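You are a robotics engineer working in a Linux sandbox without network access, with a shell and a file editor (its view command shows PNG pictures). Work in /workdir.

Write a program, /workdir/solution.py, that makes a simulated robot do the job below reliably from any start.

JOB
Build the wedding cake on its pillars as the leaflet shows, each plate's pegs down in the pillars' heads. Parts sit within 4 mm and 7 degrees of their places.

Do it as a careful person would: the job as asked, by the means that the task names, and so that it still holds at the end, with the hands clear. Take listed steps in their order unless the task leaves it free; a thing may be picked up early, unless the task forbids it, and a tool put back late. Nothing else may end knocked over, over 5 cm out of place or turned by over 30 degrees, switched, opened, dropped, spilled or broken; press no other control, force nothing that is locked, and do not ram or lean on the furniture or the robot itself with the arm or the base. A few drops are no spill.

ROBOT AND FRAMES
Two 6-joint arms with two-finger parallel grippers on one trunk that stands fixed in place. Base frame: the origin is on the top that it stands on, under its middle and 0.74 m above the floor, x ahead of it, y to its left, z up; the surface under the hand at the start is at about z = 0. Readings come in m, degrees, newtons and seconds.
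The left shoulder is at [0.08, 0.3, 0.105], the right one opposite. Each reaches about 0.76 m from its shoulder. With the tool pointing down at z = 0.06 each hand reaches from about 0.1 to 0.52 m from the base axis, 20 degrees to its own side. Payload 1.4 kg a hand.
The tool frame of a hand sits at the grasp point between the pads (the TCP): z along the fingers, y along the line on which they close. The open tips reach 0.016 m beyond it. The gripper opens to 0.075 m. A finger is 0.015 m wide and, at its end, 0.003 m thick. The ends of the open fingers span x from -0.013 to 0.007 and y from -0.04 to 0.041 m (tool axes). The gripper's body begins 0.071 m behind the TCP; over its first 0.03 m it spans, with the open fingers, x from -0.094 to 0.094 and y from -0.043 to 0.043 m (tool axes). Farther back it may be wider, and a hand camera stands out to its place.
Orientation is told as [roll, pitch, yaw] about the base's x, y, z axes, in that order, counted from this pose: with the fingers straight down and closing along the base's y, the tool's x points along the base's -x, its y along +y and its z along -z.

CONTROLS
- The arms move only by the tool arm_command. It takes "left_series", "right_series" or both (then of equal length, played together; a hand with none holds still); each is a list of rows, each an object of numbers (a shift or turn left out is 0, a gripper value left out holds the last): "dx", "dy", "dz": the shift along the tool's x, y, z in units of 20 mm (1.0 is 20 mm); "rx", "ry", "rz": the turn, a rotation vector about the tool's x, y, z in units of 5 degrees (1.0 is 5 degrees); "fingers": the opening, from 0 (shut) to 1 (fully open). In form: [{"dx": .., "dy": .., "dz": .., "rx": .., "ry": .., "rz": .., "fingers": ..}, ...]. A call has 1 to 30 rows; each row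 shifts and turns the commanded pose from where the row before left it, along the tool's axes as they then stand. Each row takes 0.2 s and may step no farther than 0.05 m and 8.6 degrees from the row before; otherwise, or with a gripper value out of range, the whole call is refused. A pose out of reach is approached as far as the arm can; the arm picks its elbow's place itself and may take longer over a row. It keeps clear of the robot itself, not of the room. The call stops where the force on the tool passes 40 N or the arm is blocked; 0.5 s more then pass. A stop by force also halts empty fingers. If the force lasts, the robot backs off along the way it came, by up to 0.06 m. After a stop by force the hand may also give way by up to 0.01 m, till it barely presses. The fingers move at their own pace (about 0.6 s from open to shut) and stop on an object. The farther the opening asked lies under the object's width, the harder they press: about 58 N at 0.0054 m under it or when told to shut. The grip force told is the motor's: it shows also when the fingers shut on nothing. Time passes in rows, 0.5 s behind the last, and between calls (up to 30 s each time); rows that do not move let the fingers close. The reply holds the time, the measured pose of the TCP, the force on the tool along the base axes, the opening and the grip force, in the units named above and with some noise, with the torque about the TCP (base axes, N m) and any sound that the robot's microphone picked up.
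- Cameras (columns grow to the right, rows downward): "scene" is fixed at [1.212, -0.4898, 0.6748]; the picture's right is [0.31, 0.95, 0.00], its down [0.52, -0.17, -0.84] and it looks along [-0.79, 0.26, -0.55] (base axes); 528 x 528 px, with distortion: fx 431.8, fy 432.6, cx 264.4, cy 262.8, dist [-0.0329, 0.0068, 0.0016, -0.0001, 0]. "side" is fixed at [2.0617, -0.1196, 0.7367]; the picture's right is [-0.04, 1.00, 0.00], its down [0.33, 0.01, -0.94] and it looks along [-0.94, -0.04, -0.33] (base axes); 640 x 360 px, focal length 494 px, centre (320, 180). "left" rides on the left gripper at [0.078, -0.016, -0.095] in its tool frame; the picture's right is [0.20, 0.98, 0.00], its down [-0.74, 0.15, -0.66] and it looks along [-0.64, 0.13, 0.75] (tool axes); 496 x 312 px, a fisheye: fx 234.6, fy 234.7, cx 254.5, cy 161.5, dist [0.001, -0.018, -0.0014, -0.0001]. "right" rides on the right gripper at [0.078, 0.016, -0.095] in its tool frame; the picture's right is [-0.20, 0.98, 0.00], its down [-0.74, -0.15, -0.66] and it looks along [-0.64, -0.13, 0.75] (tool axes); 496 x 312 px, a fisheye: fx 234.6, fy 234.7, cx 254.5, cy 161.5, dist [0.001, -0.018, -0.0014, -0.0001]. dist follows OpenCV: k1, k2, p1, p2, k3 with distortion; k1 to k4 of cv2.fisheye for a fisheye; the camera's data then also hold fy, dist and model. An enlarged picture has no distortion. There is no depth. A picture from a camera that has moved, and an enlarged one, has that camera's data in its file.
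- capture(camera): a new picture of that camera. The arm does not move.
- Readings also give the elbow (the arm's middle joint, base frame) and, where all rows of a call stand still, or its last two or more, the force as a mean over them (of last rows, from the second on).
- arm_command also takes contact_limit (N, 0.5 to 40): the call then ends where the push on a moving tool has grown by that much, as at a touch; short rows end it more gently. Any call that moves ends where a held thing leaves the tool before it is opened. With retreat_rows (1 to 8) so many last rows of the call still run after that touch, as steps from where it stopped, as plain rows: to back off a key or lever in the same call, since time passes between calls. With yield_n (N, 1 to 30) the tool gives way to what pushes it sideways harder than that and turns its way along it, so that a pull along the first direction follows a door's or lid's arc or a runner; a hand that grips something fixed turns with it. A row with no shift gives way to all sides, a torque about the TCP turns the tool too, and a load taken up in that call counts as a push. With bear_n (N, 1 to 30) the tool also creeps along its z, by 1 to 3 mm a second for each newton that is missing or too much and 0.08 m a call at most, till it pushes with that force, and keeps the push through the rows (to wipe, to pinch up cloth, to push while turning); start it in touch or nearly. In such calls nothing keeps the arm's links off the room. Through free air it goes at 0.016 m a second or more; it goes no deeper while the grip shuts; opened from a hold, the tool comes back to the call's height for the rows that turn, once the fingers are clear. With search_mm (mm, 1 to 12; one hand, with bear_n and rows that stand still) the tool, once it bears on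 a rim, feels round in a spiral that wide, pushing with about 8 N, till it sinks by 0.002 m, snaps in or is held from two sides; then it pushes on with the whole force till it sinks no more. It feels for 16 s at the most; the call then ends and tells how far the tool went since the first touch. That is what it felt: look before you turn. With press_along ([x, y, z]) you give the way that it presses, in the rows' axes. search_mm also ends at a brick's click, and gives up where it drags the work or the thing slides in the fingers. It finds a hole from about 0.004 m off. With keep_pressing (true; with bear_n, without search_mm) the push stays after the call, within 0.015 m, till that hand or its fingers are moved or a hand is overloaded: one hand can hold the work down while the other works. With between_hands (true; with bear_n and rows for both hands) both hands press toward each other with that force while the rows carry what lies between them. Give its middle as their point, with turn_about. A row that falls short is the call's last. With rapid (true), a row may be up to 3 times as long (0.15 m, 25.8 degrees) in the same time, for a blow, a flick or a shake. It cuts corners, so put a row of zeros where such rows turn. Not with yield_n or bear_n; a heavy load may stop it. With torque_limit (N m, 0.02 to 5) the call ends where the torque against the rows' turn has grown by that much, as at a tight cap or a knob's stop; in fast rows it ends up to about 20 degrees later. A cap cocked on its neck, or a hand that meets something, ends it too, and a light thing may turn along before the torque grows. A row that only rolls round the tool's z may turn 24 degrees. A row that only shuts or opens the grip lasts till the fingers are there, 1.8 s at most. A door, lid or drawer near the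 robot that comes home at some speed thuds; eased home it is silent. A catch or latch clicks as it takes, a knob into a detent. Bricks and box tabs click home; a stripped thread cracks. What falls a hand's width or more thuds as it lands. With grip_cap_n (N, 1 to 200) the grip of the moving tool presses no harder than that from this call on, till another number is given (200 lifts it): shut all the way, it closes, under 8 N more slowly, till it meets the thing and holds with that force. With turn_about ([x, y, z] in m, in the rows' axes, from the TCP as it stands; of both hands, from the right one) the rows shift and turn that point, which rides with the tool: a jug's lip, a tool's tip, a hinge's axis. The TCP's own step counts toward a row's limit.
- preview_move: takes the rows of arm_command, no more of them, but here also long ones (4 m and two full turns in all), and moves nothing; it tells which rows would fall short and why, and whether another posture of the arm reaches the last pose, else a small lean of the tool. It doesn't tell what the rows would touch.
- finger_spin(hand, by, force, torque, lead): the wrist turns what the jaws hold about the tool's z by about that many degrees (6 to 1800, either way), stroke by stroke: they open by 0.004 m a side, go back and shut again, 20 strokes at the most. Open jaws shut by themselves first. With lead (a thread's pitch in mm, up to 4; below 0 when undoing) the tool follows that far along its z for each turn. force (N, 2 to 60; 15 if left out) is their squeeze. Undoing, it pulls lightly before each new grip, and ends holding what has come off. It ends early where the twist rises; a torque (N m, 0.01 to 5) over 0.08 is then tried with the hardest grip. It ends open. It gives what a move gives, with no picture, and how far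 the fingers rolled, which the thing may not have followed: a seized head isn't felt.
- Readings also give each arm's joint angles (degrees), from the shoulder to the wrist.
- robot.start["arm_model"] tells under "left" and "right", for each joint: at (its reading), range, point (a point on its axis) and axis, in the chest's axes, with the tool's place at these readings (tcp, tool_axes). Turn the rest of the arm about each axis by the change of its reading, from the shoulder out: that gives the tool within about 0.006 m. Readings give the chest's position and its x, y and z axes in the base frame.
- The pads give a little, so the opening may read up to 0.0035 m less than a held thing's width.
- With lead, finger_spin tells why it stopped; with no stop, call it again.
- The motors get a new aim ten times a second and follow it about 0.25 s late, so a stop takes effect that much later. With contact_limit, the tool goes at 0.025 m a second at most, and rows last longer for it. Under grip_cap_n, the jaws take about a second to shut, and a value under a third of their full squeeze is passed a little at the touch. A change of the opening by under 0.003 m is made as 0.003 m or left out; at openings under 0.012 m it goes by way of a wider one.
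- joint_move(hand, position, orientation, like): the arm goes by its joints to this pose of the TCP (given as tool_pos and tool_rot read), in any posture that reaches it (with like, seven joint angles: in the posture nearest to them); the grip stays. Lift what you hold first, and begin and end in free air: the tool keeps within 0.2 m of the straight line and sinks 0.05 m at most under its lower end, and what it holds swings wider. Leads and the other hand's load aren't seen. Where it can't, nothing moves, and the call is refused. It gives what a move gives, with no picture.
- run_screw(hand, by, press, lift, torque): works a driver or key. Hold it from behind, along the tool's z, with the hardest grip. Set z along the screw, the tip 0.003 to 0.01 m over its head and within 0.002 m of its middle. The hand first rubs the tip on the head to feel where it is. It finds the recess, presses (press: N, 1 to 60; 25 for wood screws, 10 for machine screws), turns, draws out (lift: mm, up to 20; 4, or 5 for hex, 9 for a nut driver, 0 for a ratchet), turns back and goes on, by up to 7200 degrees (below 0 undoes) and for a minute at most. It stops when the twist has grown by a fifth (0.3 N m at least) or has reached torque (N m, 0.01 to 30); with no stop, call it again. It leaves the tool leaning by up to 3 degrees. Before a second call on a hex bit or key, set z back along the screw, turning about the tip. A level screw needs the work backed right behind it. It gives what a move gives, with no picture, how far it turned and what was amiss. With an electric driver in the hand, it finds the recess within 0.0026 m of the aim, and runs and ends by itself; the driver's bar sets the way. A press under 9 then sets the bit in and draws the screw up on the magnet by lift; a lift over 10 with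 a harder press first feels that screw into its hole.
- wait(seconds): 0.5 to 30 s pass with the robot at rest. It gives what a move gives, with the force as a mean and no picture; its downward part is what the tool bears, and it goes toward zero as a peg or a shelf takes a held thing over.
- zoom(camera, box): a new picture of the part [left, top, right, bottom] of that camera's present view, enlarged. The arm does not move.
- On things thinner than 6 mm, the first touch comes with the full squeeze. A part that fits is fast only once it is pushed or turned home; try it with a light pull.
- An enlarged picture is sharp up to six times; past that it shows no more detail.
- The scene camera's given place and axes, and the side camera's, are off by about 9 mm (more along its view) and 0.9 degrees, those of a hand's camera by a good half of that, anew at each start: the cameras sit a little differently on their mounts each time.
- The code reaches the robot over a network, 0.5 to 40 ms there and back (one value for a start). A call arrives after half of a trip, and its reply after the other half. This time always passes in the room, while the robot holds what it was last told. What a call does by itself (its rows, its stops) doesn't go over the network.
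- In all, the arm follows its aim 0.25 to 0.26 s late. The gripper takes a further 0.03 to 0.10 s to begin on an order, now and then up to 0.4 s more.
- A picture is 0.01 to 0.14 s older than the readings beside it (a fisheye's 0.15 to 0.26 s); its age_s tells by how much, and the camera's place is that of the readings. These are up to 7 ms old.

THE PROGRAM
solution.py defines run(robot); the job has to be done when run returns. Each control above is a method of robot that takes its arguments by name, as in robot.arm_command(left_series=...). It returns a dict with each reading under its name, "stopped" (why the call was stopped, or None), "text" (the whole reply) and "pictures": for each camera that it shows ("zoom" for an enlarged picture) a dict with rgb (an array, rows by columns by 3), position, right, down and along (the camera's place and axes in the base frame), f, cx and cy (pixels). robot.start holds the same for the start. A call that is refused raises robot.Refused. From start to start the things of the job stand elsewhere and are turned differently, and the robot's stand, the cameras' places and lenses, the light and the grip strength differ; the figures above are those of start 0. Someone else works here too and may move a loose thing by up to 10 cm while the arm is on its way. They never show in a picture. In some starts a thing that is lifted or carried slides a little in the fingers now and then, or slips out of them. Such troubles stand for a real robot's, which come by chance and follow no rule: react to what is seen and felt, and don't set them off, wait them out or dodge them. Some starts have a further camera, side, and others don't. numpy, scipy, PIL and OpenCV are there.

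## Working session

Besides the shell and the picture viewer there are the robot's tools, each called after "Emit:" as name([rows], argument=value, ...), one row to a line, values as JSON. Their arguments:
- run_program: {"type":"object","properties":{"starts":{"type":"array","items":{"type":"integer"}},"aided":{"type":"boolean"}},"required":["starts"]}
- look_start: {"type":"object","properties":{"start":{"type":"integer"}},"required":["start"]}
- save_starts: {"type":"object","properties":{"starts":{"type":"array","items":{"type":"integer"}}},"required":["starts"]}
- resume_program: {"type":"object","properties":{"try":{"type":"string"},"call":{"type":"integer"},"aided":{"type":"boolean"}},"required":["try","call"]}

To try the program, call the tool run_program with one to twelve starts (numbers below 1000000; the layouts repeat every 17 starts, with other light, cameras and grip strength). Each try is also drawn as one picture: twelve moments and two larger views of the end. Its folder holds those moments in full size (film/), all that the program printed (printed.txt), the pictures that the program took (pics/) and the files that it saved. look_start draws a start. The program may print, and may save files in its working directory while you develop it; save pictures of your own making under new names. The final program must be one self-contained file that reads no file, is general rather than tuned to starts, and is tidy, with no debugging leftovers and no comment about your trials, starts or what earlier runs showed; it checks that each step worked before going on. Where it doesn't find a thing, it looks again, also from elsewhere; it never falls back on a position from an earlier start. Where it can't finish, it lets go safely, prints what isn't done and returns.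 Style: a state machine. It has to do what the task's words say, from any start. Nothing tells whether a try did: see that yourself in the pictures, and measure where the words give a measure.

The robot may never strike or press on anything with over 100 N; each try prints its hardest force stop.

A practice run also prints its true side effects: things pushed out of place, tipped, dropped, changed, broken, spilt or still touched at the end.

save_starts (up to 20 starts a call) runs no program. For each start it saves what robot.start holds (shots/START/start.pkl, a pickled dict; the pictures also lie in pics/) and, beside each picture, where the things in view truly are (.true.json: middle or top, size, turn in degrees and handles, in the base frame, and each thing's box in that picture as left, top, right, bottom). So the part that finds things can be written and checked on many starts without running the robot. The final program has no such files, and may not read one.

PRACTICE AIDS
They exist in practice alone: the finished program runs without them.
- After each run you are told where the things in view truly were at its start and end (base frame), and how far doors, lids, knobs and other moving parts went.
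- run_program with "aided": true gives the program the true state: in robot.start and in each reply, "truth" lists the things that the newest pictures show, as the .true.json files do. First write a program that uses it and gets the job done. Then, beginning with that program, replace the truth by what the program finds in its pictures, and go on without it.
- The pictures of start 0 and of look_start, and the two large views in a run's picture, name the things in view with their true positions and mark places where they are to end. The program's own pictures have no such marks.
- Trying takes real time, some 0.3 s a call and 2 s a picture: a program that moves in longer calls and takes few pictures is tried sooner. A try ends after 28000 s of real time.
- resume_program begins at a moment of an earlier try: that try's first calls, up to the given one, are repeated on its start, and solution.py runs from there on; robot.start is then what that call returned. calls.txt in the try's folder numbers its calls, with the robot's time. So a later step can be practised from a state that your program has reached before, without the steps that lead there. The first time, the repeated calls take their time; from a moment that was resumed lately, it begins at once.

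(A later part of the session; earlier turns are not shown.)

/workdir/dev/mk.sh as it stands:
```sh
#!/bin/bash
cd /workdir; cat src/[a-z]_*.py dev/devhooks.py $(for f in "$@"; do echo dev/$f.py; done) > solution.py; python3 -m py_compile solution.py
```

```bash
cd /workdir; cat src/g_world.py; cat /tmp/a.txt | tail -1
```

```text
# ---------------------------------------------------------------- what is where

class Thing:
    """A thing of the job. It rests by itself or goes along with its carrier, a thing or an arm."""

    def __init__(self, kind, carrier=None, local=None):
        self.kind, self.carrier, self.local = kind, carrier, local
        self.lost_at = None

    @property
    def pose(self):
        return self.local if self.carrier is None else self.carrier.pose @ self.local

    @property
    def middle(self):
        return origin(self.pose @ frame(self.kind.middle))

    @property
    def root(self):
        return self.carrier.root if isinstance(self.carrier, Thing) else self

    @property
    def lost(self):
        return self.lost_at is not None

    def put(self, pose, carrier=None):
        self.carrier, self.local = carrier, pose if carrier is None else inv(carrier.pose) @ pose
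        self.lost_at = None

    @contextlib.contextmanager
    def detached(self):
        """For a while the thing stays where it is without counting as a part of its carrier."""
        carrier, local = self.carrier, self.local
        self.put(self.pose)
        try:
            yield carrier
        finally:
            self.carrier, self.local = carrier, local

    def lose(self):
        self.lost_at, self.carrier, self.local = self.middle, None, None

    def solids(self):
        pose = self.pose
        return [solid.moved(pose) for solid in self.kind.body]


def grounded(view, pose):
    """The pose, if it is upright, moved along the line of sight until it is on the table."""
    eye, at = origin(view.pose), origin(pose)
    return pose if toppled(pose) else standing(eye + (at - eye) * eye[2] / (eye[2] - at[2]), yaw_of(pose))


def alike(pose, other, period):
    """The pose turned about its axis by whole periods, so as to be turned most like the other."""
    askew = yaw_of(other) - yaw_of(pose)
    return pose @ turn(Z, askew - wrap(askew, period))


def best_of(matches):
    """Goes through pairs of a view and a fit until a fit is good; gives the best pair."""
    best = None, Fit(None, None, 0, 0, 0)
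    for view, found in matches:
        if best[0] is None or found.merit > best[1].merit:
            best = view, found
        if found.merit > 0.72:
            break
    return best


FIRM = [0.005, 0.005, 0.1, 0.01, 0.01, 0.002]       # how far a fit may stray: for a thing that stands,
UPRIGHT = [0.01, 0.01, 0.1, 0.01, 0.01, 0.005]      # ... as a hand's camera sees it,
SEATED = [0.03, 0.03, 0.05, 0.003, 0.003, 0.003]    # for one that should sit in its place,
LOOSE = [0.05, 0.05, 0.1, 0.02, 0.02, 0.02]         # where its level is in doubt,
FALLEN = [0.2, 0.2, 0.2, 0.006, 0.006, 0.006]       # and where it may lie in any way


class World:
    """Keeps the poses of all things and finds them in pictures."""

    TABLE = slab([-2, -2, -1], [2, 2, 0])
    MAST = post(50 * MM, 0, 1)
    OVERVIEW = np.array([0.4, -0.22, 0.08]), 0.4
    AREA = grid(np.arange(0.1, 0.8, 0.2), np.arange(-0.7, 0.3, 0.2), [0]).T

    def __init__(self, eyes):
        self.eyes = eyes
        self.leaflet = Thing(LEAFLET)
        self.tiers = [Thing(kind) for kind in (BOTTOM, MIDDLE, TOP)]
        self.blocks = [Thing(kind) for kind in (PILLAR_BLOCK, TRIMMINGS_BLOCK)]
        self.parts = [Thing(kind, block, frame(at)) for block in self.blocks
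                      for kind, at in zip(block.kind.parts, block.kind.sockets)]
        self.standing = [self.leaflet] + self.tiers + self.blocks
        self.things = self.standing + self.parts
        self.ground = np.zeros((0, 2))      # points that things have stood on

    def known(self):
        return [thing for thing in self.things if thing.root.local is not None]

    def group(self, thing):
        """The thing and all that stands on it."""
        return [thing] + [member for other in self.things if other.carrier is thing for member in self.group(other)]

    def solids(self, without=()):
        return [solid for thing in self.known() if thing not in without for solid in thing.solids()]

    def stand(self, thing, pose):
        """Puts a thing on the table. Of the turns that look alike, it gets the one nearest to its
        last, or at first to that of the bottom tier, whose front is taken from the leaflet."""
        models = [other.pose for other in (thing, self.tiers[0], self.leaflet) if other.local is not None]
        yaw = yaw_of(alike(pose, [*models, pose][0], thing.kind.likeness))
        thing.put(pose if toppled(pose) else standing(origin(pose) * [1, 1, 0], yaw))
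        self.ground = np.concatenate([self.ground] + [solid.rims()[:, :2] for solid in thing.solids()])

    def bases(self):
        """The tiers and blocks that a small part may come to lie on."""
        return [thing for thing in self.known() if thing in self.tiers + self.blocks and thing.root.carrier is None]

    def free_holes(self, part):
        solids = self.solids([part])
        return [(base, socket) for base in self.bases() for socket in base.kind.sockets
                if clearance(apply(base.pose, socket[None] + 8 * MM * Z), 0, solids) > 0]

    def settle(self, part, pose, view):
        """Puts a loose part into the hole that it is seen in, or else clear of what it lies on."""
        for base, socket in self.free_holes(part):
            hole = base.pose @ frame(socket)
            if not toppled(pose) and norm(origin(pose) - origin(hole)) < 5 * MM:
                return part.put(hole @ turn(Z, yaw_of(inv(hole) @ pose)), base)
        nearer = frame(np.outer(np.arange(10) * MM, unit(origin(view.pose) - origin(pose)))) @ pose
        points = apply(nearer, np.concatenate([solid.rims() for solid in part.kind.core]))
        return part.put(nearer[(clearance(points, 0, [self.TABLE] + self.solids([part])) > 0.5 * MM).argmax()])

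    def on_table(self, points, margin=0.0):
        hull = ConvexHull(self.ground).equations
        return (points[..., :2] @ hull[:, :2].T + hull[:, 2]).max((-1, -2)) < margin

    def below(self, point):
        """Where something that falls from a point would strike first."""
        column = np.linspace(point, point * [1, 1, 0], 40)
        return column[(clearance(column[:, None], 0, [self.TABLE] + self.solids()) < 10 * MM).argmax()]

    def shape(self, thing):
        """The edges of a thing with all that stands on it."""
        def members(member, local):
            above = [members(other, local @ other.local) for other in self.things if other.carrier is member]
            return sum(above, [(member.kind, local)])

        group = members(thing, np.eye(4))

        def shape(eye):
            sketch = Sketch(eye)
            for kind, local in group:
                edges = kind.edges(origin(inv(local) @ frame(eye)))
                points, keep = apply(local, edges.points), True
                for other, place in group:
                    for solid in other.body if place is not local else ():
                        keep &= ~solid.grown(-1 * MM).moved(place).hides(points, eye)
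                sketch.add(points, *(np.array(edges[1:3]) @ local[:3, :3].T), edges.colours, keep)
            return sketch.edges()
        return shape

    def screened(self, view, thing):
        """The view, with all other things set to hide this one."""
        view.solids = view.arms + [solid.grown(-1 * MM) for solid in self.solids(self.group(thing))]
        return view

    def view(self, thing, arm, centre, radius):
        return self.screened(self.eyes.look(arm, centre, radius), thing)

    def unmoved(self, thing, view):
        """Whether a thing on the table shows in its place, or is too much hidden there to tell."""
        found = fit(self.screened(view, thing), self.shape(thing), thing.pose, FIRM, (4, 3, 2))
        off, askew = apart(grounded(view, found.pose), thing.pose)
        return found.shown <= 0.3 or found.sure() and off < 7 * MM and askew < 3 * DEG

    def doubtful(self):
        """The things on the table that the scene camera does not show where they are thought to be."""
        view = self.eyes.look(None, *self.OVERVIEW)
        return [thing for thing in self.standing if thing.carrier is None and not thing.lost
                and (thing.local is None or not self.unmoved(thing, view))]

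    def measure(self, thing, arm, span, spread, pose=None, turns=(0,), focus=None):
        """Looks for the thing within `span` of where it should be; gives the view and the fit."""
        pose = thing.pose if pose is None else pose
        centre, radius = focus or (origin(pose @ frame(thing.kind.middle)), thing.kind.reach)
        view, shape, step = self.view(thing, arm, centre, radius + span), self.shape(thing), max(span / 12, 1 * MM)
        shifts = lattice(span, step, *(view.pose[:3, :2].T if arm else (X, Y)))
        starts = search(view, lambda at: view.visible(shape, at), pose @ turn(Z, np.array(turns)), shifts, step, 3)
        return view, best_fit(view, shape, starts, spread)

    def best_match(self, thing, arm, span, spread, starts):
        """Measures a thing from one start, a pose and its turns, after another until the match is good."""
        others = [self.MAST] + self.solids(self.group(thing))

        def match(pose, turns):
            view, found = self.measure(thing, arm, span, spread, pose, turns)
            place = found.pose if isinstance(thing.kind, Part) else grounded(view, found.pose)
            core = thing.kind.body[0].grown(-8 * MM).moved(place)
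            overlaps = clearance(np.r_[core.rims(), [origin(core.pose)]], 0, others) < -2 * MM
            return view, found._replace(support=0) if overlaps else found

        return best_of(itertools.starmap(match, starts))

    def find(self, thing, arm=None, near=None):
        """Searches all the table, or a part of it, for a thing that stands, or for a tier that
        may have fallen over; gives the view and the fit."""
        kind, step = thing.kind, min(thing.kind.reach / 10, 20 * MM)
        centre, radius = self.OVERVIEW if near is None else (near, 0.1)
        view, headings = self.view(thing, arm, centre, radius + kind.reach), turn(Z, np.arange(0, 360, 15) * DEG)
        if isinstance(kind, Tier):
            fallen = thing.lost or thing.local is not None and toppled(thing.local)
            rests = [headings[:1]] + [kind.overturned[None], headings @ kind.sidelong] * bool(fallen)
            turns = np.arange(-60, 60, 4) * DEG
        else:
            rests, turns = [headings], np.add.outer((0, 180), range(-12, 13, 3)).ravel() * DEG

        def starts():
            for rest in rests:
                poses = np.concatenate([frame(at) @ rest for at in (self.AREA if near is None else [near * [1, 1, 0]])])
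                for place in search(view, lambda at: view.facing(kind.outline, at), poses, lattice(0.1, step, X, Y),
                                    step, 6 // len(rests) + 1):
                    yield place, turns

        return self.best_match(thing, arm, 2 * step, LOOSE, starts())

    def hunt(self, part, arm, near):
        """Searches round a point for a part that has fallen over or into some hole; gives the view and the fit."""
        view = self.view(part, arm, near, 0.14)
        near, step, solids = near * [1, 1, 0], 4 * MM, [self.TABLE] + self.solids()
        levels = {0} | {round(solid.rims()[:, 2].max(), 3) for base in self.bases() for solid in base.solids()}
        shifts = np.concatenate([lattice(0.12, step, X, Y) + level * Z for level in levels])
        shifts = shifts[np.abs(clearance((near + shifts)[:, None], 0, solids)) < 2 * MM]
        shifts = shifts[view.shows(near + shifts + 12 * MM * Z)]
        holes = [base.pose @ frame(socket) for base, socket in self.free_holes(part)]
        starts = [(hole, np.arange(0, 180, 15) * DEG if part.kind.symmetry else (0,)) for hole in holes
                  if norm(origin(hole)[:2] - near[:2]) < 50 * MM]
        poses = np.concatenate(standing(near, np.arange(0, 360, 15) * DEG)[:, None] @ part.kind.rests)
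        places = search(view, lambda at: view.facing(part.kind.outline, at), poses, np.r_[[0 * Z], shifts], step, 4)
        return self.best_match(part, arm, 2 * step, FALLEN, starts + [(place, (0,)) for place in places])

    def measure_held(self, thing, arm):
        """Looks for a thing in the arm's fingers, where it may have slid or swung."""
        view, shape, tool = self.view(thing, arm, thing.middle, thing.kind.reach + 10 * MM), self.shape(thing), arm.pose
        spread = np.multiply(LOOSE, [1, 1, 1 if isinstance(thing.kind, Tier) else 0.02, 1, 1, 1])
        found = fit(view, shape, thing.pose, spread)
        if found.support < 0.6:
            poses = tool @ turn(Y, np.arange(-40, 41, 4) * DEG) @ inv(tool) @ thing.pose
            start = search(view, lambda at: view.visible(shape, at), poses,
                           lattice(15 * MM, 1.5 * MM, tool[:3, 0], tool[:3, 2]), 1.5 * MM)[0]
            found = max(found, fit(view, shape, start, spread), key=lambda each: each.support)
        return view, found

    @staticmethod
    def by_pegs(view, thing, pose):
        """Of the turns in which a tier looks the same from above, the one that suits its pegs."""
        if not isinstance(thing.kind, Tier) or thing.kind.likeness == thing.kind.symmetry:
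            return pose
        turned = pose @ turn(Z, thing.kind.likeness)
        kept, other = (fit(view, thing.kind.peg_edges, each, np.multiply(SEATED, 0.2), (4, 3, 2)) for each in (pose, turned))
        return turned if other.sure() and other.support > kept.support + 0.2 else pose

    def level_scene_camera(self, sightings):
        """Corrects the scene camera's pose so that the tiers seen by it stand flat on the table."""
        stated = self.eyes.scene
        seen = inv(stated) @ np.array([found.pose for found in sightings])
        weights = np.array([weight_of(found, 0.5 * MM) for found in sightings])

        def misfits(values):
            x, y, yaw = values[6:].reshape(3, -1)
            misses = untwist(inv(stated @ twist(values[:6]) @ seen) @ standing(np.c_[x, y, 0 * x], yaw))
            return np.r_[(weights @ misses[..., None]).ravel(), values[:6] / np.repeat([0.015, 0.012], 3)]

        start = np.r_[np.zeros(6), origin(stated @ seen)[:, :2].T.ravel(), yaw_of(stated @ seen)]
        self.eyes.scene = stated @ twist(least_squares(misfits, start, loss="soft_l1", x_scale=0.01).x[:6])
        return self.eyes.scene @ seen
7 52s r0:r30/3 t0:r30/3 t0:r30/3 t0:l40/3 | mid e35/9.4 gap11 seat 2.2 k0 s0:r40/3 s0:r40/3 s0:r40/3 NUDGE top 6.9 0.04 h-15.0 | top e30/5.0 gap17 seat 2.4 k0 h0:r65/7 spin-20 yaw-160 T:l85/2 -20
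```

```bash
cd /workdir; cat src/b_kin.py src/c_shapes.py src/d_vision.py
```

```text
# ---------------------------------------------------------------- solids

class Solid(namedtuple("Solid", "pose half round")):
    """A box, or a cylinder along z, about the origin of its pose."""

    def moved(self, pose):
        return self._replace(pose=pose @ self.pose)

    def grown(self, by):
        return self._replace(half=self.half + by)

    def local(self, points):
        return (points - origin(self.pose)) @ self.pose[:3, :3]

    def distance(self, points):
        local = self.local(points)
        beyond = np.abs(local) - self.half
        side = norm(local[..., :2]) - self.half[0] if self.round else outside(beyond[..., 0], beyond[..., 1])
        return outside(side, beyond[..., 2])

    def hides(self, points, eye):
        start = self.local(points)
        ray = self.local(eye) - start + 1e-9
        near, far = np.sort([(-self.half - start) / ray, (self.half - start) / ray], 0)
        if self.round:
            a, b = (ray[:, :2] ** 2).sum(1), (start[:, :2] * ray[:, :2]).sum(1)
            root = np.sqrt(np.maximum(b * b - a * ((start[:, :2] ** 2).sum(1) - self.half[0] ** 2), 0))
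            near[:, 0], far[:, 0] = (-b - root) / a, (-b + root) / a
        return np.maximum(near.max(1), 0) < np.minimum(far.min(1), 1)

    def rims(self):
        """Points round both ends."""
        ring = radial(np.arange(16) * np.pi / 8)
        ring = ring if self.round else ring / np.abs(ring).max(1, keepdims=True)
        return apply(self.pose, np.r_[ring - Z, ring + Z] * self.half)


def post(radius, low, high, at=0 * Z):
    return Solid(frame(at + (low + high) / 2 * Z), np.array([radius, radius, (high - low) / 2]), True)


def slab(corner, opposite):
    return Solid(frame(np.add(corner, opposite) / 2), np.abs(np.subtract(corner, opposite)) / 2, False)


def outside(a, b):
    return np.hypot(np.maximum(a, 0), np.maximum(b, 0)) + np.minimum(np.maximum(a, b), 0)


class Balls(namedtuple("Balls", "centres radii")):
    def distance(self, points):
        return (cdist(points.reshape(-1, 3), self.centres) - self.radii).min(1).reshape(points.shape[:-1])

    def hides(self, points, eye):
        ray = unit(points - eye)
        along = np.minimum(ray @ (self.centres - eye).T, norm(points - eye)[:, None])
        return (norm(eye + along[..., None] * ray[:, None] - self.centres) < self.radii).any(1)


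def clearance(points, radii, solids):
    """The least gap between each set of spheres and the solids."""
    return np.min([(solid.distance(points) - radii).min(-1) for solid in solids], 0)


# ---------------------------------------------------------------- the arms' geometry

FINGER = np.array([  # along the tool's z: the far edge in x and the thickness; the near edge is straight
    [16, -6, 3], [8, -12, 4.5], [-2, -20, 6], [-12, -28, 8], [-21, -35, 12], [-30, -42, 16], [-45, -60, 22],
    [-58, -95, 24], [-71, -95, 24]]) * MM
FINGER_EDGE = 7 * MM
FULL_OPENING = 75 * MM
RAIL = slab(np.array([-95, -43, -92]) * MM, np.array([7, 43, -71]) * MM)


def finger_points(opening):
    return np.array([[x, side * (opening / 2 + y), z] for side in (-1, 1) for z, far, thick in FINGER
                     for x in np.linspace(far, FINGER_EDGE, 2 + int(-far / 0.03)) for y in (0, thick)])


def finger_solids(opening):
    return [slab([far, side * opening / 2, front], [FINGER_EDGE, side * (opening / 2 + thick), back])
            for side in (-1, 1) for front, (back, far, thick) in zip(FINGER[:, 0], FINGER[1:])]


class Kinematics:
    """Closed-form kinematics of an arm: a turret, three pitch joints, wrist yaw and roll."""

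    SWUNG_OUT, LEANT_BACK = -50 * DEG, -55 * DEG    # a wall runs behind the robot and along its right
    STRETCHED = 21 * DEG                            # a straighter elbow leaves no reach for corrections

    def __init__(self, model, chest):
        joints = [0, 1, 3, 4, 5, 6]
        point, axis = np.array(model["point"])[joints] + chest, np.array(model["axis"])[joints]
        self.handed = np.sign(axis[0, 2])
        signs = np.r_[self.handed, np.ones(5)]
        at = np.radians(model["at"])[joints] * signs
        self.limits = np.sort(np.radians(model["range"])[joints] * signs[:, None], 1)
        self.limits[1:3, 0] = self.LEANT_BACK, self.STRETCHED
        self.foot = point[0] * [1, 1, 0]
        if self.foot[1] < 0:
            self.limits[0, 0] = self.SWUNG_OUT
        self.turret = post(62 * MM, 0, 190 * MM, self.foot)
        wrist = point[5] + axis[5] * ((point[4] - point[5]) @ axis[5])
        chain = np.array([point[1], point[2], point[3], wrist]) - self.foot
        plane = np.c_[chain @ radial(at[0]), chain[:, 2]]
        links = np.diff(plane, axis=0)
        self.shoulder, self.lengths = plane[0], norm(links)
        self.bends = np.arctan2(*links.T) - np.cumsum(at[1:4])
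        self.hand = np.array(model["tool_axes"]) @ (np.array(model["tcp"]) + chest - wrist)
        rail = [[x, y, z, 0] for x in np.linspace(-95, 7, 6) for y in (-43, 0, 43) for z in (-71, -92)]
        motor = [[-44, 0, z, 31] for z in (-105, -130, -155, -180)] + [[-85, 0, -102, 18]]
        camera = [[86, 18, -106, 22]] + [[x, x / 6, -122, 7] for x in (0, 20, 40, 60)]
        self.hand_spheres = np.array(rail + motor + camera) * [1, self.handed, 1, 1] * MM

    def joints(self, q):
        """Shoulder, elbow, forearm's end and wrist centre, and the frame that the hand rolls in."""
        q = np.asarray(q)
        pitch = np.cumsum(q[..., 1:4], -1)
        links = self.lengths[:, None] * np.stack([np.sin(pitch + self.bends), np.cos(pitch + self.bends)], -1)
        plane = self.shoulder + np.concatenate([0 * links[..., :1, :], np.cumsum(links, -2)], -2)
        points = self.foot + plane[..., :1] * radial(q[..., :1]) + plane[..., 1:] * Z
        wrist = standing(points[..., 3, :], q[..., 0]) @ turn(Y, pitch[..., 2]) @ turn(X, q[..., 4] - np.pi / 2)
        return points, wrist

    def forward(self, q):
        return self.joints(q)[1] @ turn(Z, np.asarray(q)[..., 5]) @ frame(self.hand)

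    def inverse(self, pose):
        """Joint angles for the poses; NaN where the arm is too short."""
        wrist = origin(pose @ frame(-self.hand)) - self.foot
        turret = np.arctan2(wrist[..., 1], wrist[..., 0])
        m = turn(Z, -turret) @ pose
        pitch = np.arctan2(m[..., 0, 2], m[..., 2, 2]) % (2 * np.pi)
        upper, fore, last = self.lengths
        out = norm(wrist[..., :2]) - self.shoulder[0] - last * np.sin(pitch + self.bends[2])
        up = wrist[..., 2] - self.shoulder[1] - last * np.cos(pitch + self.bends[2])
        with np.errstate(invalid="ignore"):
            fold = np.arccos((out ** 2 + up ** 2 - upper ** 2 - fore ** 2) / (2 * upper * fore))
        lift = np.arctan2(out, up) - np.arctan2(fore * np.sin(fold), upper + fore * np.cos(fold))
        q2 = lift - self.bends[0]
        q3 = lift + fold - self.bends[1] - q2
        return np.stack([turret, q2, q3, wrap(pitch - q2 - q3), np.arccos(np.clip(m[..., 1, 2], -1, 1)),
                         np.arctan2(m[..., 1, 0], m[..., 1, 1])], -1)

    def slack(self, q):
        """The angle left to the nearest joint limit; below zero where the pose is out of reach."""
        return np.nan_to_num(np.minimum(q - self.limits[:, 0], self.limits[:, 1] - q).min(-1), nan=-1)

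    def gravity(self, q):
        """Torques of the arm's own weight at its joints (N m), from rough masses."""
        points, wrist = self.joints(q)
        masses = [(1, 1.4, points[..., :2, :].mean(-2)), (2, 1.0, points[..., 1:3, :].mean(-2)),
                  (3, 0.8, points[..., 3, :]), (5, 0.9, points[..., 3, :] + 0.06 * wrist[..., :3, 2])]
        pivots = [self.foot] + [points[..., k, :] for k in (0, 1, 2, 3, 3)]
        axes = [Z] + [radial(q[..., 0] + np.pi / 2)] * 3 + [wrist[..., :3, 0], wrist[..., :3, 2]]
        return np.stack([sum((axes[j] * np.cross(at - pivots[j], -9.81 * mass * Z)).sum(-1)
                             for last, mass, at in masses if j <= last) for j in range(6)], -1)

    def spheres(self, q):
        """Centres and radii for the links and for the hand without its fingers."""
        points, wrist = self.joints(q)
        shares = np.linspace(0.8, 1, 2)[:, None], np.linspace(0.2, 1, 6)[:, None]
        links = [points[..., None, k, :] * (1 - share) + points[..., None, k + 1, :] * share
                 for k, share in enumerate(shares)]
        motor = apply(wrist, np.array([[-0.065, 0, 0], [-0.065, 0, -0.035]]))
        hand = apply(self.forward(q), self.hand_spheres[:, :3])
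        return np.concatenate([*links, motor, hand], -2), np.r_[[0.04] * 10, self.hand_spheres[:, 3]]


# ---------------------------------------------------------------- edges of shapes

ANY = np.zeros(3)                    # the colour change across an edge, going outwards
LIGHTER = np.ones(3) / 3
WARMER = np.array([1.0, 0.0, -1.0])
REDDER = np.array([1.0, -1.0, 0.0])
GREENER = np.array([-0.5, 1.0, -0.5])
BLUER = np.array([0.0, 0.0, 1.0])

Edges = namedtuple("Edges", "points tangents normals colours")


class Sketch:
    """Collects samples of the edges that a shape shows to an eye, in the shape's own frame."""

    def __init__(self, eye):
        self.eye, self.rows = eye, [np.zeros((0, 4, 3))]

    def add(self, points, tangents, normals, colour, keep=True):
        row = np.stack(np.broadcast_arrays(points, tangents, normals, colour), 1)
        self.rows.append(row[np.broadcast_to(keep, len(row))])

    def facing(self, points, normals):
        return (unit(self.eye - points) * normals).sum(-1)

    def line(self, start, end, normal, count, colour=ANY):
        share = (np.arange(count)[:, None] + 0.5) / count
        self.add(start + share * (end - start), unit(end - start), normal, colour)

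    def circle(self, centre, radius, count, colour, on_wall=False):
        """A colour border on a level face, or one that runs round an upright wall."""
        out = radial(np.arange(count) * 2 * np.pi / count)
        points = centre + radius * out
        face, across = (out, Z) if on_wall else (Z, out)
        self.add(points, np.cross(Z, out), across, colour, self.facing(points, face) > 0.12)

    def rim(self, centre, radius, fillet, side, count, colour=ANY):
        """The silhouette of a cylinder's rounded upper (side 1) or lower (side -1) rim."""
        out = radial(np.arange(count) * 2 * np.pi / count)
        core = centre + (radius - fillet) * out - side * fillet * Z
        ahead, up = ((self.eye - core) * out).sum(1), side * (self.eye - core)[:, 2]
        slope = np.arctan2(up, ahead) - np.sign(up) * np.arccos(np.minimum(fillet / np.hypot(ahead, up), 1))
        normals = out * np.cos(slope)[:, None] + side * Z * np.sin(slope)[:, None]
        self.add(core + fillet * normals, np.cross(Z, out), normals, colour, (slope >= 0) & (slope <= np.pi / 2))

    def flanks(self, foot, height, radius, count, colour=ANY, foot_radius=None):
        """The two silhouette lines of an upright cylinder, or of a cone with another radius at its foot."""
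        away, foot_radius = self.eye - foot, radius if foot_radius is None else foot_radius
        share = (foot_radius + (radius - foot_radius) * away[2] / height) / norm(away[:2])
        if abs(share) < 0.9:
            for side in (-1, 1):
                out = radial(np.arctan2(away[1], away[0]) + side * np.arccos(share))
                self.line(foot + foot_radius * out, foot + radius * out + height * Z, out, count, colour)

    def wire(self, path, radius, colour=ANY, keep=True):
        """Both silhouettes of a round wire."""
        points, tangents = (path[1:] + path[:-1]) / 2, unit(np.diff(path, axis=0))
        across = np.cross(tangents, unit(self.eye - points))
        for normals in (unit(across), -unit(across)):
            self.add(points + radius * normals, tangents, normals, colour, keep & (norm(across) > 0.4))

    def dome(self, centre, radius, count):
        """The silhouette of a ball's lower half."""
        sight = unit(centre - self.eye)
        side = unit(np.cross(Z, sight))
        normals = radial((np.arange(count) + 0.5) * np.pi / count)[:, :2] @ [side, np.cross(side, sight)]
        self.add(centre + radius * normals, np.cross(sight, normals), normals, ANY)

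    def box(self, solid, spacing, colour, creases=False):
        """The silhouette of a box, and if wanted the edges between the faces that it shows."""
        axes, middle = solid.pose[:3, :3].T * solid.half[:, None], origin(solid.pose)
        for i, a, b in itertools.product(range(3), (-1, 1), (-1, 1)):
            along, one, other = axes[i], a * axes[i - 1], b * axes[i - 2]
            at = middle + one + other
            less, more = sorted([self.facing(at, unit(one)), self.facing(at, unit(other))])
            if less < 0 < more or creases and less > 0.15:
                self.line(at - along, at + along, unit(one) + unit(other), int(2 * norm(along) / spacing),
                          colour if less < 0 else ANY)

    def edges(self, solids=()):
        rows = np.concatenate(self.rows)
        for solid in solids:
            rows = rows[~solid.hides(rows[:, 0], self.eye)]
        return Edges(*rows.swapaxes(0, 1))


def joined(*edges):
    return Edges(*map(np.concatenate, zip(*edges)))


def finger_edges(opening):
    """The outline of the fingers' ends as the hand's camera sees it, in the tool's frame."""
    def shape(eye):
        sketch = Sketch(eye)
        for side in (-1, 1):
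            strokes = [((7, 3.2, 14), (7, 6.7, -6), Y, 16), ((7, 8.7, -14), (7, 17.5, -35), Y, 16),
                       ((6.9, 1, 16), (6.9, 2, 16), Z, 3)]
            if opening / 2 - side * eye[1] > 8 * MM:
                strokes += [((4, 0.15, 16), (-4, 0.15, 16), -Y, 6), ((-7.4, 0.15, 13), (-25.5, 0.15, -10), -Y, 16)]
            for start, end, normal, count in strokes:
                ends = (np.array([start, end]) * MM + opening / 2 * Y) * [1, side, 1]
                sketch.line(*ends, normal * [1, side, 1], count, LIGHTER)
        return sketch.edges()
    return shape


# ---------------------------------------------------------------- finding shapes in pictures

class View:
    """An enlarged picture, its camera's pose, and the solids that may stand before a thing in it."""

    def __init__(self, picture, pose):
        self.image = picture["rgb"].astype(np.float32)
        self.blank = cv2.erode(self.image.mean(2), np.ones((9, 9), np.uint8)) > 245      # overexposed all round
        self.focal = picture["f"]
        self.centre = np.array([picture["cx"], picture["cy"]]) - 0.5
        self.pose = pose
        self.arms, self.solids = [], []

    def local(self, points):
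        return (points - origin(self.pose)) @ self.pose[:3, :3]

    def project(self, points):
        local = self.local(points)
        return self.centre + self.focal * local[..., :2] / np.maximum(local[..., 2:], 1 * MM)

    def pixel_size(self, point):
        return norm(self.local(point)) / self.focal

    def trace(self, edges, pose):
        """Where the edge samples fall in the picture, and their unit normals there."""
        pixels, along, across = (self.project(apply(pose, edges.points + 1e-4 * step))
                                 for step in (0, edges.tangents, edges.normals))
        normals = unit((along - pixels)[..., ::-1] * [1, -1])
        return pixels, normals * np.sign((normals * (across - pixels)).sum(-1, keepdims=True))

    def shows(self, points):
        """Which points lie in the picture with nothing in front of them."""
        pixels = self.project(points)
        shown = ((pixels > 3) & (pixels < np.array(self.image.shape[1::-1]) - 4)).all(1)
        shown &= self.local(points)[:, 2] > 20 * MM
        shown[shown] = ~self.blank[tuple(pixels[shown, ::-1].round().astype(int).T)]
        for solid in self.solids:
            shown &= ~solid.hides(points, origin(self.pose))
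        return shown

    def facing(self, shape, pose):
        """The edge samples that a shape turns to the camera."""
        return shape(origin(inv(pose) @ self.pose))

    def visible(self, shape, pose):
        edges = self.facing(shape, pose)
        shown = self.shows(apply(pose, edges.points))
        return Edges(*(part[shown] for part in edges))

    def slopes(self, sigma):
        smooth = cv2.GaussianBlur(self.image, (0, 0), sigma)
        return [cv2.Sobel(smooth, -1, *order) * (sigma / 8) for order in ((1, 0), (0, 1))]

    def nearest_edges(self, pixels, normals, colours, reach):
        """Searches along each normal; gives the offset of the best edge and its contrast."""
        steps = np.arange(-reach - 3, reach + 3.01, 0.5)
        lines = pixels[:, None] + steps[:, None] * normals[:, None]
        aside = (normals[:, ::-1] * [1, -1])[:, None]
        profile = sum(cv2.remap(self.image, (lines + k * aside).astype(np.float32), None, cv2.INTER_LINEAR,
                                borderMode=cv2.BORDER_REPLICATE) for k in (-1, 0, 1)) / 3
        slope = contrast(2 * gaussian_filter1d(profile, 1.6, axis=1, order=1), colours[:, None])[:, 5:-5]
        left, mid, right, steps = slope[:, :-2], slope[:, 1:-1], slope[:, 2:], steps[6:-6]
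        merit = np.where((mid >= left) & (mid > right), mid * np.exp(-0.8 * (steps / reach) ** 2), -1)
        best = np.arange(len(merit)), merit.argmax(1)
        bend = np.minimum(left[best] - 2 * mid[best] + right[best], -1e-6)
        return steps[best[1]] + np.clip(0.25 * (left[best] - right[best]) / bend, -0.5, 0.5), merit[best]


def contrast(gradient, colours):
    return np.where(colours.any(-1), (gradient * colours).sum(-1), norm(gradient) / 1.7)


def sweep(view, slopes, edges, pose, shifts):
    """Scores the edges at the pose and at each of these shifts of it."""
    if len(edges.points) < 10:
        return np.full(len(shifts), -1.0)
    edges = Edges(*(part[::len(part) // 150 + 1] for part in edges))
    normals = view.trace(edges, pose)[1].astype(np.float32)
    pixels = view.project(apply(pose, edges.points) + shifts[:, None]).astype(np.float32)
    gx, gy = (cv2.remap(slope, pixels, None, cv2.INTER_LINEAR) for slope in slopes)
    nx, ny = normals[:, :1], normals[:, 1:]
    value = contrast(gx * nx + gy * ny, edges.colours.astype(np.float32)) - norm(gx * ny - gy * nx) / 1.7
    return np.tanh(value / 6).mean(1)


def search(view, edges_at, poses, shifts, step, count=1):
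    """The best of the poses, each tried with each shift; those given lie well apart."""
    slopes = view.slopes(max(0.7 * step / view.pixel_size(origin(poses).mean(0)), 0.8))
    scores = np.concatenate([sweep(view, slopes, edges_at(pose), pose, shifts) for pose in poses])
    places = (origin(poses)[:, None] + shifts).reshape(-1, 3)
    best = []
    for _ in range(count):
        i = scores.argmax()
        best.append(frame(places[i], poses[i // len(shifts), :3, :3]))
        scores[norm(places - places[i]) < 3 * step] = -1
    return best


def lattice(span, step, *directions):
    """Shifts of up to `span` along the directions."""
    return grid(*[np.arange(-span, span + step / 2, step)] * len(directions)).T @ np.array(directions)


class Fit(namedtuple("Fit", "pose information support count shown")):
    """`count` edge samples of a shape were in view, the share `shown` of all; the share `support` of them was found."""

    def sure(self, support=0.45):
        return self.support > support and self.count > 12

    @property
    def merit(self):
        return self.support * min(self.shown / 0.6, self.count / 40, 1)


def fit(view, shape, pose, spread, reaches=(16, 10, 6, 4, 3, 2)):
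    """Draws the shape onto the edges in the view; `spread` tells how far each freedom of its frame may stray."""
    prior, stiffness = pose, np.diag(np.asarray(spread, float) ** -2)
    for reach in reaches:
        edges = view.visible(shape, pose)
        if not len(edges.points):
            return Fit(pose, 0 * stiffness, 0, 0, 0)
        pixels, normals = view.trace(edges, pose)
        offset, strength = view.nearest_edges(pixels, normals, edges.colours, reach)
        local = view.local(apply(pose, edges.points))
        push = np.c_[normals, -(normals * local[:, :2]).sum(1) / local[:, 2]] * view.focal / local[:, 2:]
        push = push @ (inv(pose) @ view.pose)[:3, :3].T
        slope, offset = np.c_[np.cross(edges.points, push), push][strength > 2], offset[strength > 2]
        strayed, step = untwist(inv(prior) @ pose), np.zeros(6)
        for scale in np.geomspace(reach / 2, reach / 5, 5):
            weight = 1 / (1 + ((offset - slope @ step) / scale) ** 2) / (reach / 2) ** 2
            information = slope.T @ (weight[:, None] * slope)
            step = np.linalg.solve(information + stiffness, slope.T @ (weight * offset) - stiffness @ strayed)
        pose = pose @ twist(step)
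    count = len(edges.points)
    return Fit(pose, information, (np.abs(offset - slope @ step) < 0.8).sum() / count, count,
               count / max(len(view.facing(shape, pose).points), count))


def best_fit(view, shape, starts, spread):
    """Fits from one start after another until the match is good."""
    fits = []
    for start in starts:
        fits.append(fit(view, shape, start, spread))
        if fits[-1].support < 0.65:
            fits.append(fit(view, shape, fits[-1].pose, spread, (28, 20, 14, 10, 6, 4, 3, 2)))
        if fits[-1].support > 0.65:
            break
    return max(fits, key=lambda found: found.support)
```

```bash
cd /workdir; tail -2 /tmp/a.txt; cp -r src src_ctx11; dev/mk.sh trace inject; ls; ls runs 2>/dev/null | tail -5; python3 -m pyflakes --version 2>&1 | head -1
```

```text
7 52s r0:r30/3 t0:r30/3 t0:r30/3 t0:l40/3 | mid e35/9.4 gap11 seat 2.2 k0 s0:r40/3 s0:r40/3 s0:r40/3 NUDGE top 6.9 0.04 h-15.0 | top e30/5.0 gap17 seat 2.4 k0 h0:r65/7 spin-20 yaw-160 T:l85/2 -20
8 32s r0:l50/3 t0:r30/3 t0:r30/3 t0:l40/3 | mid e30/5.0 gap17 seat 2.1 k0 s0:r40/3 s0:r40/3 s0:r40/3 NUDGE top 6.9 0.04 h-15.0 | top e30/5.0 gap16 seat 2.5 k120 h0:r55/8 spin-20 yaw-130 T:l85/3 -25 T:l85/2 -25
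__pycache__
dev
old
pics
runs
shots
solution.py
src
src_ctx11
src_ctx6
src_ctx8
src_ctx9
start0
022_start70
022_start72
022_start77
022_start78
022_start79
python3.13: No module named pyflakes
```

Emit:
run_program(starts=[70,79,77], aided=true)

```text
start 70: the program ran to its end; ended at 1386 s after 1110 calls; force stops 0; side effects: none; picture: runs/023_start70/film.png
truly, at the start (base frame, m): bottom cake tier middle [0.383, -0.16, 0.036], turned 138.0 degrees; middle cake tier middle [0.63, -0.297, 0.034], turned 134.0 degrees; top cake tier middle [0.473, -0.422, 0.031], turned 110.0 degrees; tall cake pillar middle [0.3, 0.046, 0.048], turned -29.0 degrees; tall cake pillar middle [0.247, 0.075, 0.048], turned -29.0 degrees; tall cake pillar middle [0.195, 0.105, 0.048], turned -29.0 degrees; short cake pillar middle [0.329, 0.099, 0.04], turned -29.0 degrees; short cake pillar middle [0.277, 0.128, 0.04], turned -29.0 degrees; short cake pillar middle [0.224, 0.157, 0.04], turned -29.0 degrees; rose posy middle [0.146, -0.155, 0.04], turned -46.0 degrees; heart topper middle [0.084, -0.09, 0.048], turned 134.0 degrees; pillar block middle [0.262, 0.102, 0.016], turned 151.0 degrees; leaflet middle [0.294, -0.558, 0.133], turned 144.0 degrees; trimmings block middle [0.115, -0.123, 0.016], turned 134.0 degrees
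truly, at the end (base frame, m): bottom cake tier middle [0.383, -0.16, 0.036], turned 138.0 degrees; middle cake tier middle [0.384, -0.159, 0.15], turned 138.0 degrees; top cake tier middle [0.384, -0.157, 0.242], turned -102.0 degrees; tall cake pillar middle [0.367, -0.108, 0.089], turned -32.0 degrees; tall cake pillar middle [0.437, -0.172, 0.089], turned -75.0 degrees; tall cake pillar middle [0.346, -0.2, 0.089], turned -83.0 degrees; short cake pillar middle [0.373, -0.126, 0.192], turned -34.0 degrees; short cake pillar middle [0.417, -0.165, 0.192], turned -73.0 degrees; short cake pillar middle [0.361, -0.183, 0.192], turned -86.0 degrees; rose posy middle [0.383, -0.16, 0.081], turned -158.0 degrees; heart topper middle [0.383, -0.157, 0.289], turned 140.0 degrees; leaflet middle [0.294, -0.558, 0.133], turned 144.0 degrees; pillar block middle [0.262, 0.102, 0.016], turned 151.0 degrees
Trouble in SEAT: injected drop.
Trouble in PICK: no grip on the rose posy can be reached.
Trouble in PICK: the right arm stopped: out of reach.
Trouble in PICK: the rose posy is not where it was.
Trouble in PICK: the left arm stopped: out of reach.
Trouble in PICK: the rose posy is not to be seen in the fingers.
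Trouble in SEAT: the rose posy's seat cannot be reached with this grip.
Trouble in SEAT: injected drop.
The cake is built.

start 79: the program ran to its end; ended at 1130 s after 950 calls; force stops 0; side effects: none; picture: runs/023_start79/film.png
truly, at the start (base frame, m): bottom cake tier middle [0.406, -0.145, 0.036], turned 133.0 degrees; middle cake tier middle [0.609, -0.298, 0.034], turned 136.0 degrees; top cake tier middle [0.505, -0.431, 0.031], turned 131.0 degrees; tall cake pillar middle [0.27, 0.036, 0.048], turned -47.0 degrees; tall cake pillar middle [0.229, 0.08, 0.048], turned -47.0 degrees; tall cake pillar middle [0.187, 0.124, 0.048], turned -47.0 degrees; short cake pillar middle [0.313, 0.077, 0.04], turned -47.0 degrees; short cake pillar middle [0.272, 0.121, 0.04], turned -47.0 degrees; short cake pillar middle [0.231, 0.165, 0.04], turned -47.0 degrees; rose posy middle [0.166, -0.062, 0.04], turned -71.0 degrees; heart topper middle [0.136, 0.023, 0.048], turned 109.0 degrees; pillar block middle [0.25, 0.101, 0.016], turned 133.0 degrees; leaflet middle [0.305, -0.57, 0.133], turned 148.0 degrees; trimmings block middle [0.151, -0.019, 0.016], turned 109.0 degrees
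truly, at the end (base frame, m): bottom cake tier middle [0.406, -0.145, 0.036], turned 133.0 degrees; middle cake tier middle [0.406, -0.145, 0.15], turned 133.0 degrees; top cake tier middle [0.406, -0.144, 0.242], turned -107.0 degrees; tall cake pillar middle [0.394, -0.092, 0.089], turned -68.0 degrees; tall cake pillar middle [0.365, -0.183, 0.089], turned -88.0 degrees; tall cake pillar middle [0.459, -0.162, 0.089], turned -109.0 degrees; short cake pillar middle [0.44, -0.154, 0.192], turned -78.0 degrees; short cake pillar middle [0.382, -0.168, 0.192], turned -89.0 degrees; short cake pillar middle [0.398, -0.112, 0.192], turned -107.0 degrees; rose posy middle [0.406, -0.145, 0.081], turned -83.0 degrees; heart topper middle [0.406, -0.144, 0.289], turned 131.0 degrees; pillar block middle [0.25, 0.101, 0.016], turned 133.0 degrees; leaflet middle [0.305, -0.57, 0.133], turned 148.0 degrees
Trouble in SEAT: injected set down.
Trouble in SEAT: injected drop.
Trouble in SEAT: injected stow.
Trouble in SEAT: injected set down.
The cake is built.

start 77: the program ran to its end; ended at 1141 s after 980 calls; force stops 0; side effects: none; picture: runs/023_start77/film.png
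truly, at the start (base frame, m): bottom cake tier middle [0.412, -0.123, 0.036], turned 131.0 degrees; middle cake tier middle [0.602, -0.278, 0.034], turned 139.0 degrees; top cake tier middle [0.446, -0.407, 0.031], turned 114.0 degrees; tall cake pillar middle [0.258, 0.038, 0.048], turned -58.0 degrees; tall cake pillar middle [0.226, 0.088, 0.048], turned -58.0 degrees; tall cake pillar middle [0.194, 0.139, 0.048], turned -58.0 degrees; short cake pillar middle [0.308, 0.07, 0.04], turned -58.0 degrees; short cake pillar middle [0.276, 0.12, 0.04], turned -58.0 degrees; short cake pillar middle [0.244, 0.171, 0.04], turned -58.0 degrees; rose posy middle [0.222, -0.193, 0.04], turned -49.0 degrees; heart topper middle [0.162, -0.125, 0.048], turned 131.0 degrees; pillar block middle [0.251, 0.104, 0.016], turned 122.0 degrees; trimmings block middle [0.192, -0.159, 0.016], turned 131.0 degrees; leaflet middle [0.336, -0.629, 0.133], turned 121.0 degrees
truly, at the end (base frame, m): bottom cake tier middle [0.412, -0.123, 0.036], turned 131.0 degrees; middle cake tier middle [0.413, -0.123, 0.15], turned 131.0 degrees; top cake tier middle [0.414, -0.121, 0.242], turned -109.0 degrees; tall cake pillar middle [0.402, -0.069, 0.089], turned -73.0 degrees; tall cake pillar middle [0.465, -0.141, 0.089], turned -87.0 degrees; tall cake pillar middle [0.371, -0.16, 0.089], turned -109.0 degrees; short cake pillar middle [0.445, -0.133, 0.192], turned -90.0 degrees; short cake pillar middle [0.388, -0.144, 0.192], turned -91.0 degrees; short cake pillar middle [0.407, -0.089, 0.192], turned -99.0 degrees; rose posy middle [0.412, -0.124, 0.081], turned -16.0 degrees; heart topper middle [0.414, -0.122, 0.289], turned -49.0 degrees; trimmings block middle [0.192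, -0.159, 0.016], turned 131.0 degrees; pillar block middle [0.251, 0.104, 0.016], turned 122.0 degrees
Trouble in SEAT: injected drop.
Trouble in SEAT: the heart topper's seat cannot be reached with this grip.
Trouble in SEAT: injected drop.
The cake is built.
```

```bash
cd /workdir/runs/023_start70; grep -n -E "^==|TROUBLE|PICK|INJECT|reach|hunt merit|## truth" log.txt | head -90
```

```text
1:== begin 0 t 0.0 cpu 1
12:== survey 0 t 7.2 cpu 7
21:== calibrate 0 t 7.2 cpu 30
60:== survey 0 t 82.4 cpu 37
61:== calibrate 0 t 82.4 cpu 37
100:== survey 0 t 128.4 cpu 45
101:== choose 0 t 128.4 cpu 45
102:== pick 0 t 128.4 cpu 45
103:    PICK left 3.1 hold (0.031, 0) spin 140.0 tilt 40.0 loose False
127:== seat 0 t 153.1 cpu 47
130:   INJECT drop at [ 217.9 -194.6  155.5] yaw -75.9 lean 0.44
157:!! TROUBLE seat injected drop
158:== recover 0 t 163.5 cpu 48
161:== survey 0 t 166.2 cpu 48
163:   ## truth moved rose posy (array([ 0.206, -0.089,  0.029]), -59.0) -> [ 0.194 -0.083  0.029] -59.0 tilt 140 t 171.0
165:== choose 0 t 171.0 cpu 48
166:== seek 0 t 171.0 cpu 48
168:   ## truth moved rose posy (array([ 0.194, -0.083,  0.029]), -59.0) -> [ 0.186 -0.079  0.029] -59.0 tilt 140 t 174.5
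172:   ## truth moved rose posy (array([ 0.185, -0.078,  0.029]), -59.0) -> [ 0.172 -0.071  0.029] -59.0 tilt 140 t 175.2
177:    hunt merit 0.36 [ 185.  -106.9   13.8] yaw 83.4 lean 64.95
179:   ## truth moved rose posy (array([ 0.169, -0.07 ,  0.029]), -59.0) -> [ 0.165 -0.067  0.029] -59.0 tilt 140 t 183.6
183:   ## truth moved rose posy (array([ 0.163, -0.066,  0.029]), -59.0) -> [ 0.151 -0.06   0.029] -59.0 tilt 140 t 184.4
188:    hunt merit 0.38 [169.6 -70.4   6.6] yaw -27.9 lean 55.49
190:   ## truth moved rose posy (array([ 0.149, -0.059,  0.029]), -59.0) -> [ 0.141 -0.054  0.029] -59.0 tilt 140 t 194.0
193:   ## truth moved rose posy (array([ 0.141, -0.054,  0.029]), -59.0) -> [ 0.13  -0.048  0.029] -59.0 tilt 140 t 198.6
197:   ## truth moved rose posy (array([ 0.128, -0.047,  0.029]), -59.0) -> [ 0.119 -0.042  0.029] -59.0 tilt 140 t 199.3
202:    hunt merit 0.28 [132.8 -97.1  15.3] yaw 153.8 lean 66.78
204:   ## truth moved rose posy (array([ 0.117, -0.041,  0.029]), -59.0) -> [ 0.105 -0.035  0.029] -59.0 tilt 140 t 209.4
208:   ## truth moved rose posy (array([ 0.103, -0.034,  0.029]), -59.0) -> [ 0.093 -0.028  0.029] -59.0 tilt 140 t 210.1
213:    hunt merit 0.0 [ 161.2 -167.9   49.7] yaw -165.0 lean 64.00
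215:   ## truth moved rose posy (array([ 0.092, -0.028,  0.029]), -59.0) -> [ 0.083 -0.023  0.029] -59.0 tilt 140 t 219.0
218:   ## truth moved rose posy (array([ 0.083, -0.023,  0.029]), -59.0) -> [ 0.074 -0.018  0.029] -59.0 tilt 140 t 219.0
223:    hunt merit 0.0 [ 107.  -116.7   43.3] yaw 75.0 lean 64.00
225:   ## truth moved rose posy (array([ 0.073, -0.018,  0.029]), -59.0) -> [ 0.069 -0.009  0.029] -51.0 tilt 140 t 219.0
230:    hunt merit 0.12 [ 107.2 -118.3   48.9] yaw 106.8 lean 61.28
236:    hunt merit 0.17 [ 338. -516.   79.] yaw -57.9 lean 75.90
242:    hunt merit 0.05 [ 92.3 -92.3  30.8] yaw 45.1 lean 63.41
250:    hunt merit 0.2 [ 440.4 -188.8   72.6] yaw 138.6 lean 17.05
256:    hunt merit 0.19 [ 118.7 -496.2    9.6] yaw -61.4 lean 62.69
259:    hunt merit 0.87 [ 69.  -27.   37.7] yaw -133.0 lean 149.08
268:    hunt merit 0.51 [ 67.2 -30.4  42.8] yaw 120.2 lean 172.90
277:    hunt merit 0.58 [ 69.2 -29.5  43.1] yaw 120.0 lean 176.95
288:    hunt merit 0.0 [ 148.7 -149.6   37.1] yaw 150.0 lean 64.00
297:    hunt merit 0.61 [ 72.5 -44.2  12.2] yaw -116.2 lean 47.44
300:== survey 0 t 308.0 cpu 140
301:== choose 0 t 308.0 cpu 140
302:== pick 0 t 308.0 cpu 140
303:!! TROUBLE pick no grip on the rose posy can be reached
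304:== recover 0 t 308.0 cpu 145
307:== survey 0 t 315.8 cpu 145
308:== choose 0 t 315.8 cpu 146
309:== seek 0 t 315.8 cpu 146
318:    hunt merit 0.49 [ 67.6 -29.3  41. ] yaw 105.0 lean 178.33
324:    hunt merit 0.94 [ 70.1 -29.5  37.1] yaw 114.5 lean 140.12
325:== survey 0 t 331.3 cpu 158
328:== choose 0 t 342.1 cpu 159
329:== pick 0 t 342.1 cpu 159
330:    PICK right 102.1 hold (-0.01, 0.009000000000000001) spin 150.0 tilt 90.0 loose True
344:!! TROUBLE pick the right arm stopped: out of reach
345:== recover 0 t 359.8 cpu 162
352:== survey 0 t 366.1 cpu 162
355:== choose 0 t 371.3 cpu 163
356:== seek 0 t 371.3 cpu 163
362:    hunt merit 0.77 [ 68.2 -29.6  36.5] yaw 8.0 lean 138.37
363:== survey 0 t 377.0 cpu 169
366:== choose 0 t 386.4 cpu 169
367:== pick 0 t 386.4 cpu 169
368:    PICK right 102.8 hold (-0.01, 0.009000000000000001) spin 200.0 tilt 90.0 loose True
374:!! TROUBLE pick the rose posy is not where it was
375:== recover 0 t 396.6 cpu 173
382:== survey 0 t 403.2 cpu 173
385:== choose 0 t 408.2 cpu 174
386:== seek 0 t 408.2 cpu 174
395:    hunt merit 0.55 [ 69.5 -28.6  41.6] yaw -135.3 lean 170.89
404:    hunt merit 0.56 [ 71.4 -30.6  41.3] yaw 45.0 lean 176.26
415:    hunt merit 0.12 [ 75.  -41.1   6.7] yaw 107.6 lean 65.67
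424:    hunt merit 0.54 [ 66.2 -23.6  40.5] yaw 105.7 lean 162.31
427:== survey 0 t 459.6 cpu 200
428:== choose 0 t 459.6 cpu 200
429:== pick 0 t 459.6 cpu 200
430:    PICK left 102.0 hold (-0.01, 0.009000000000000001) spin 220.0 tilt 135.0 loose True
445:!! TROUBLE pick the left arm stopped: out of reach
446:== recover 0 t 478.0 cpu 204
453:== survey 0 t 484.2 cpu 204
456:== choose 0 t 488.4 cpu 205
457:== seek 0 t 488.4 cpu 205
466:    hunt merit 0.52 [ 68.2 -29.6  42.3] yaw 15.0 lean 178.49
475:    hunt merit 0.54 [ 69.  -28.3  41.5] yaw 30.1 lean 174.66
486:    hunt merit 0.12 [ 76.1 -40.8   7.2] yaw 108.5 lean 65.76
495:    hunt merit 0.56 [ 66.1 -23.8  41.1] yaw 136.7 lean 162.41
```

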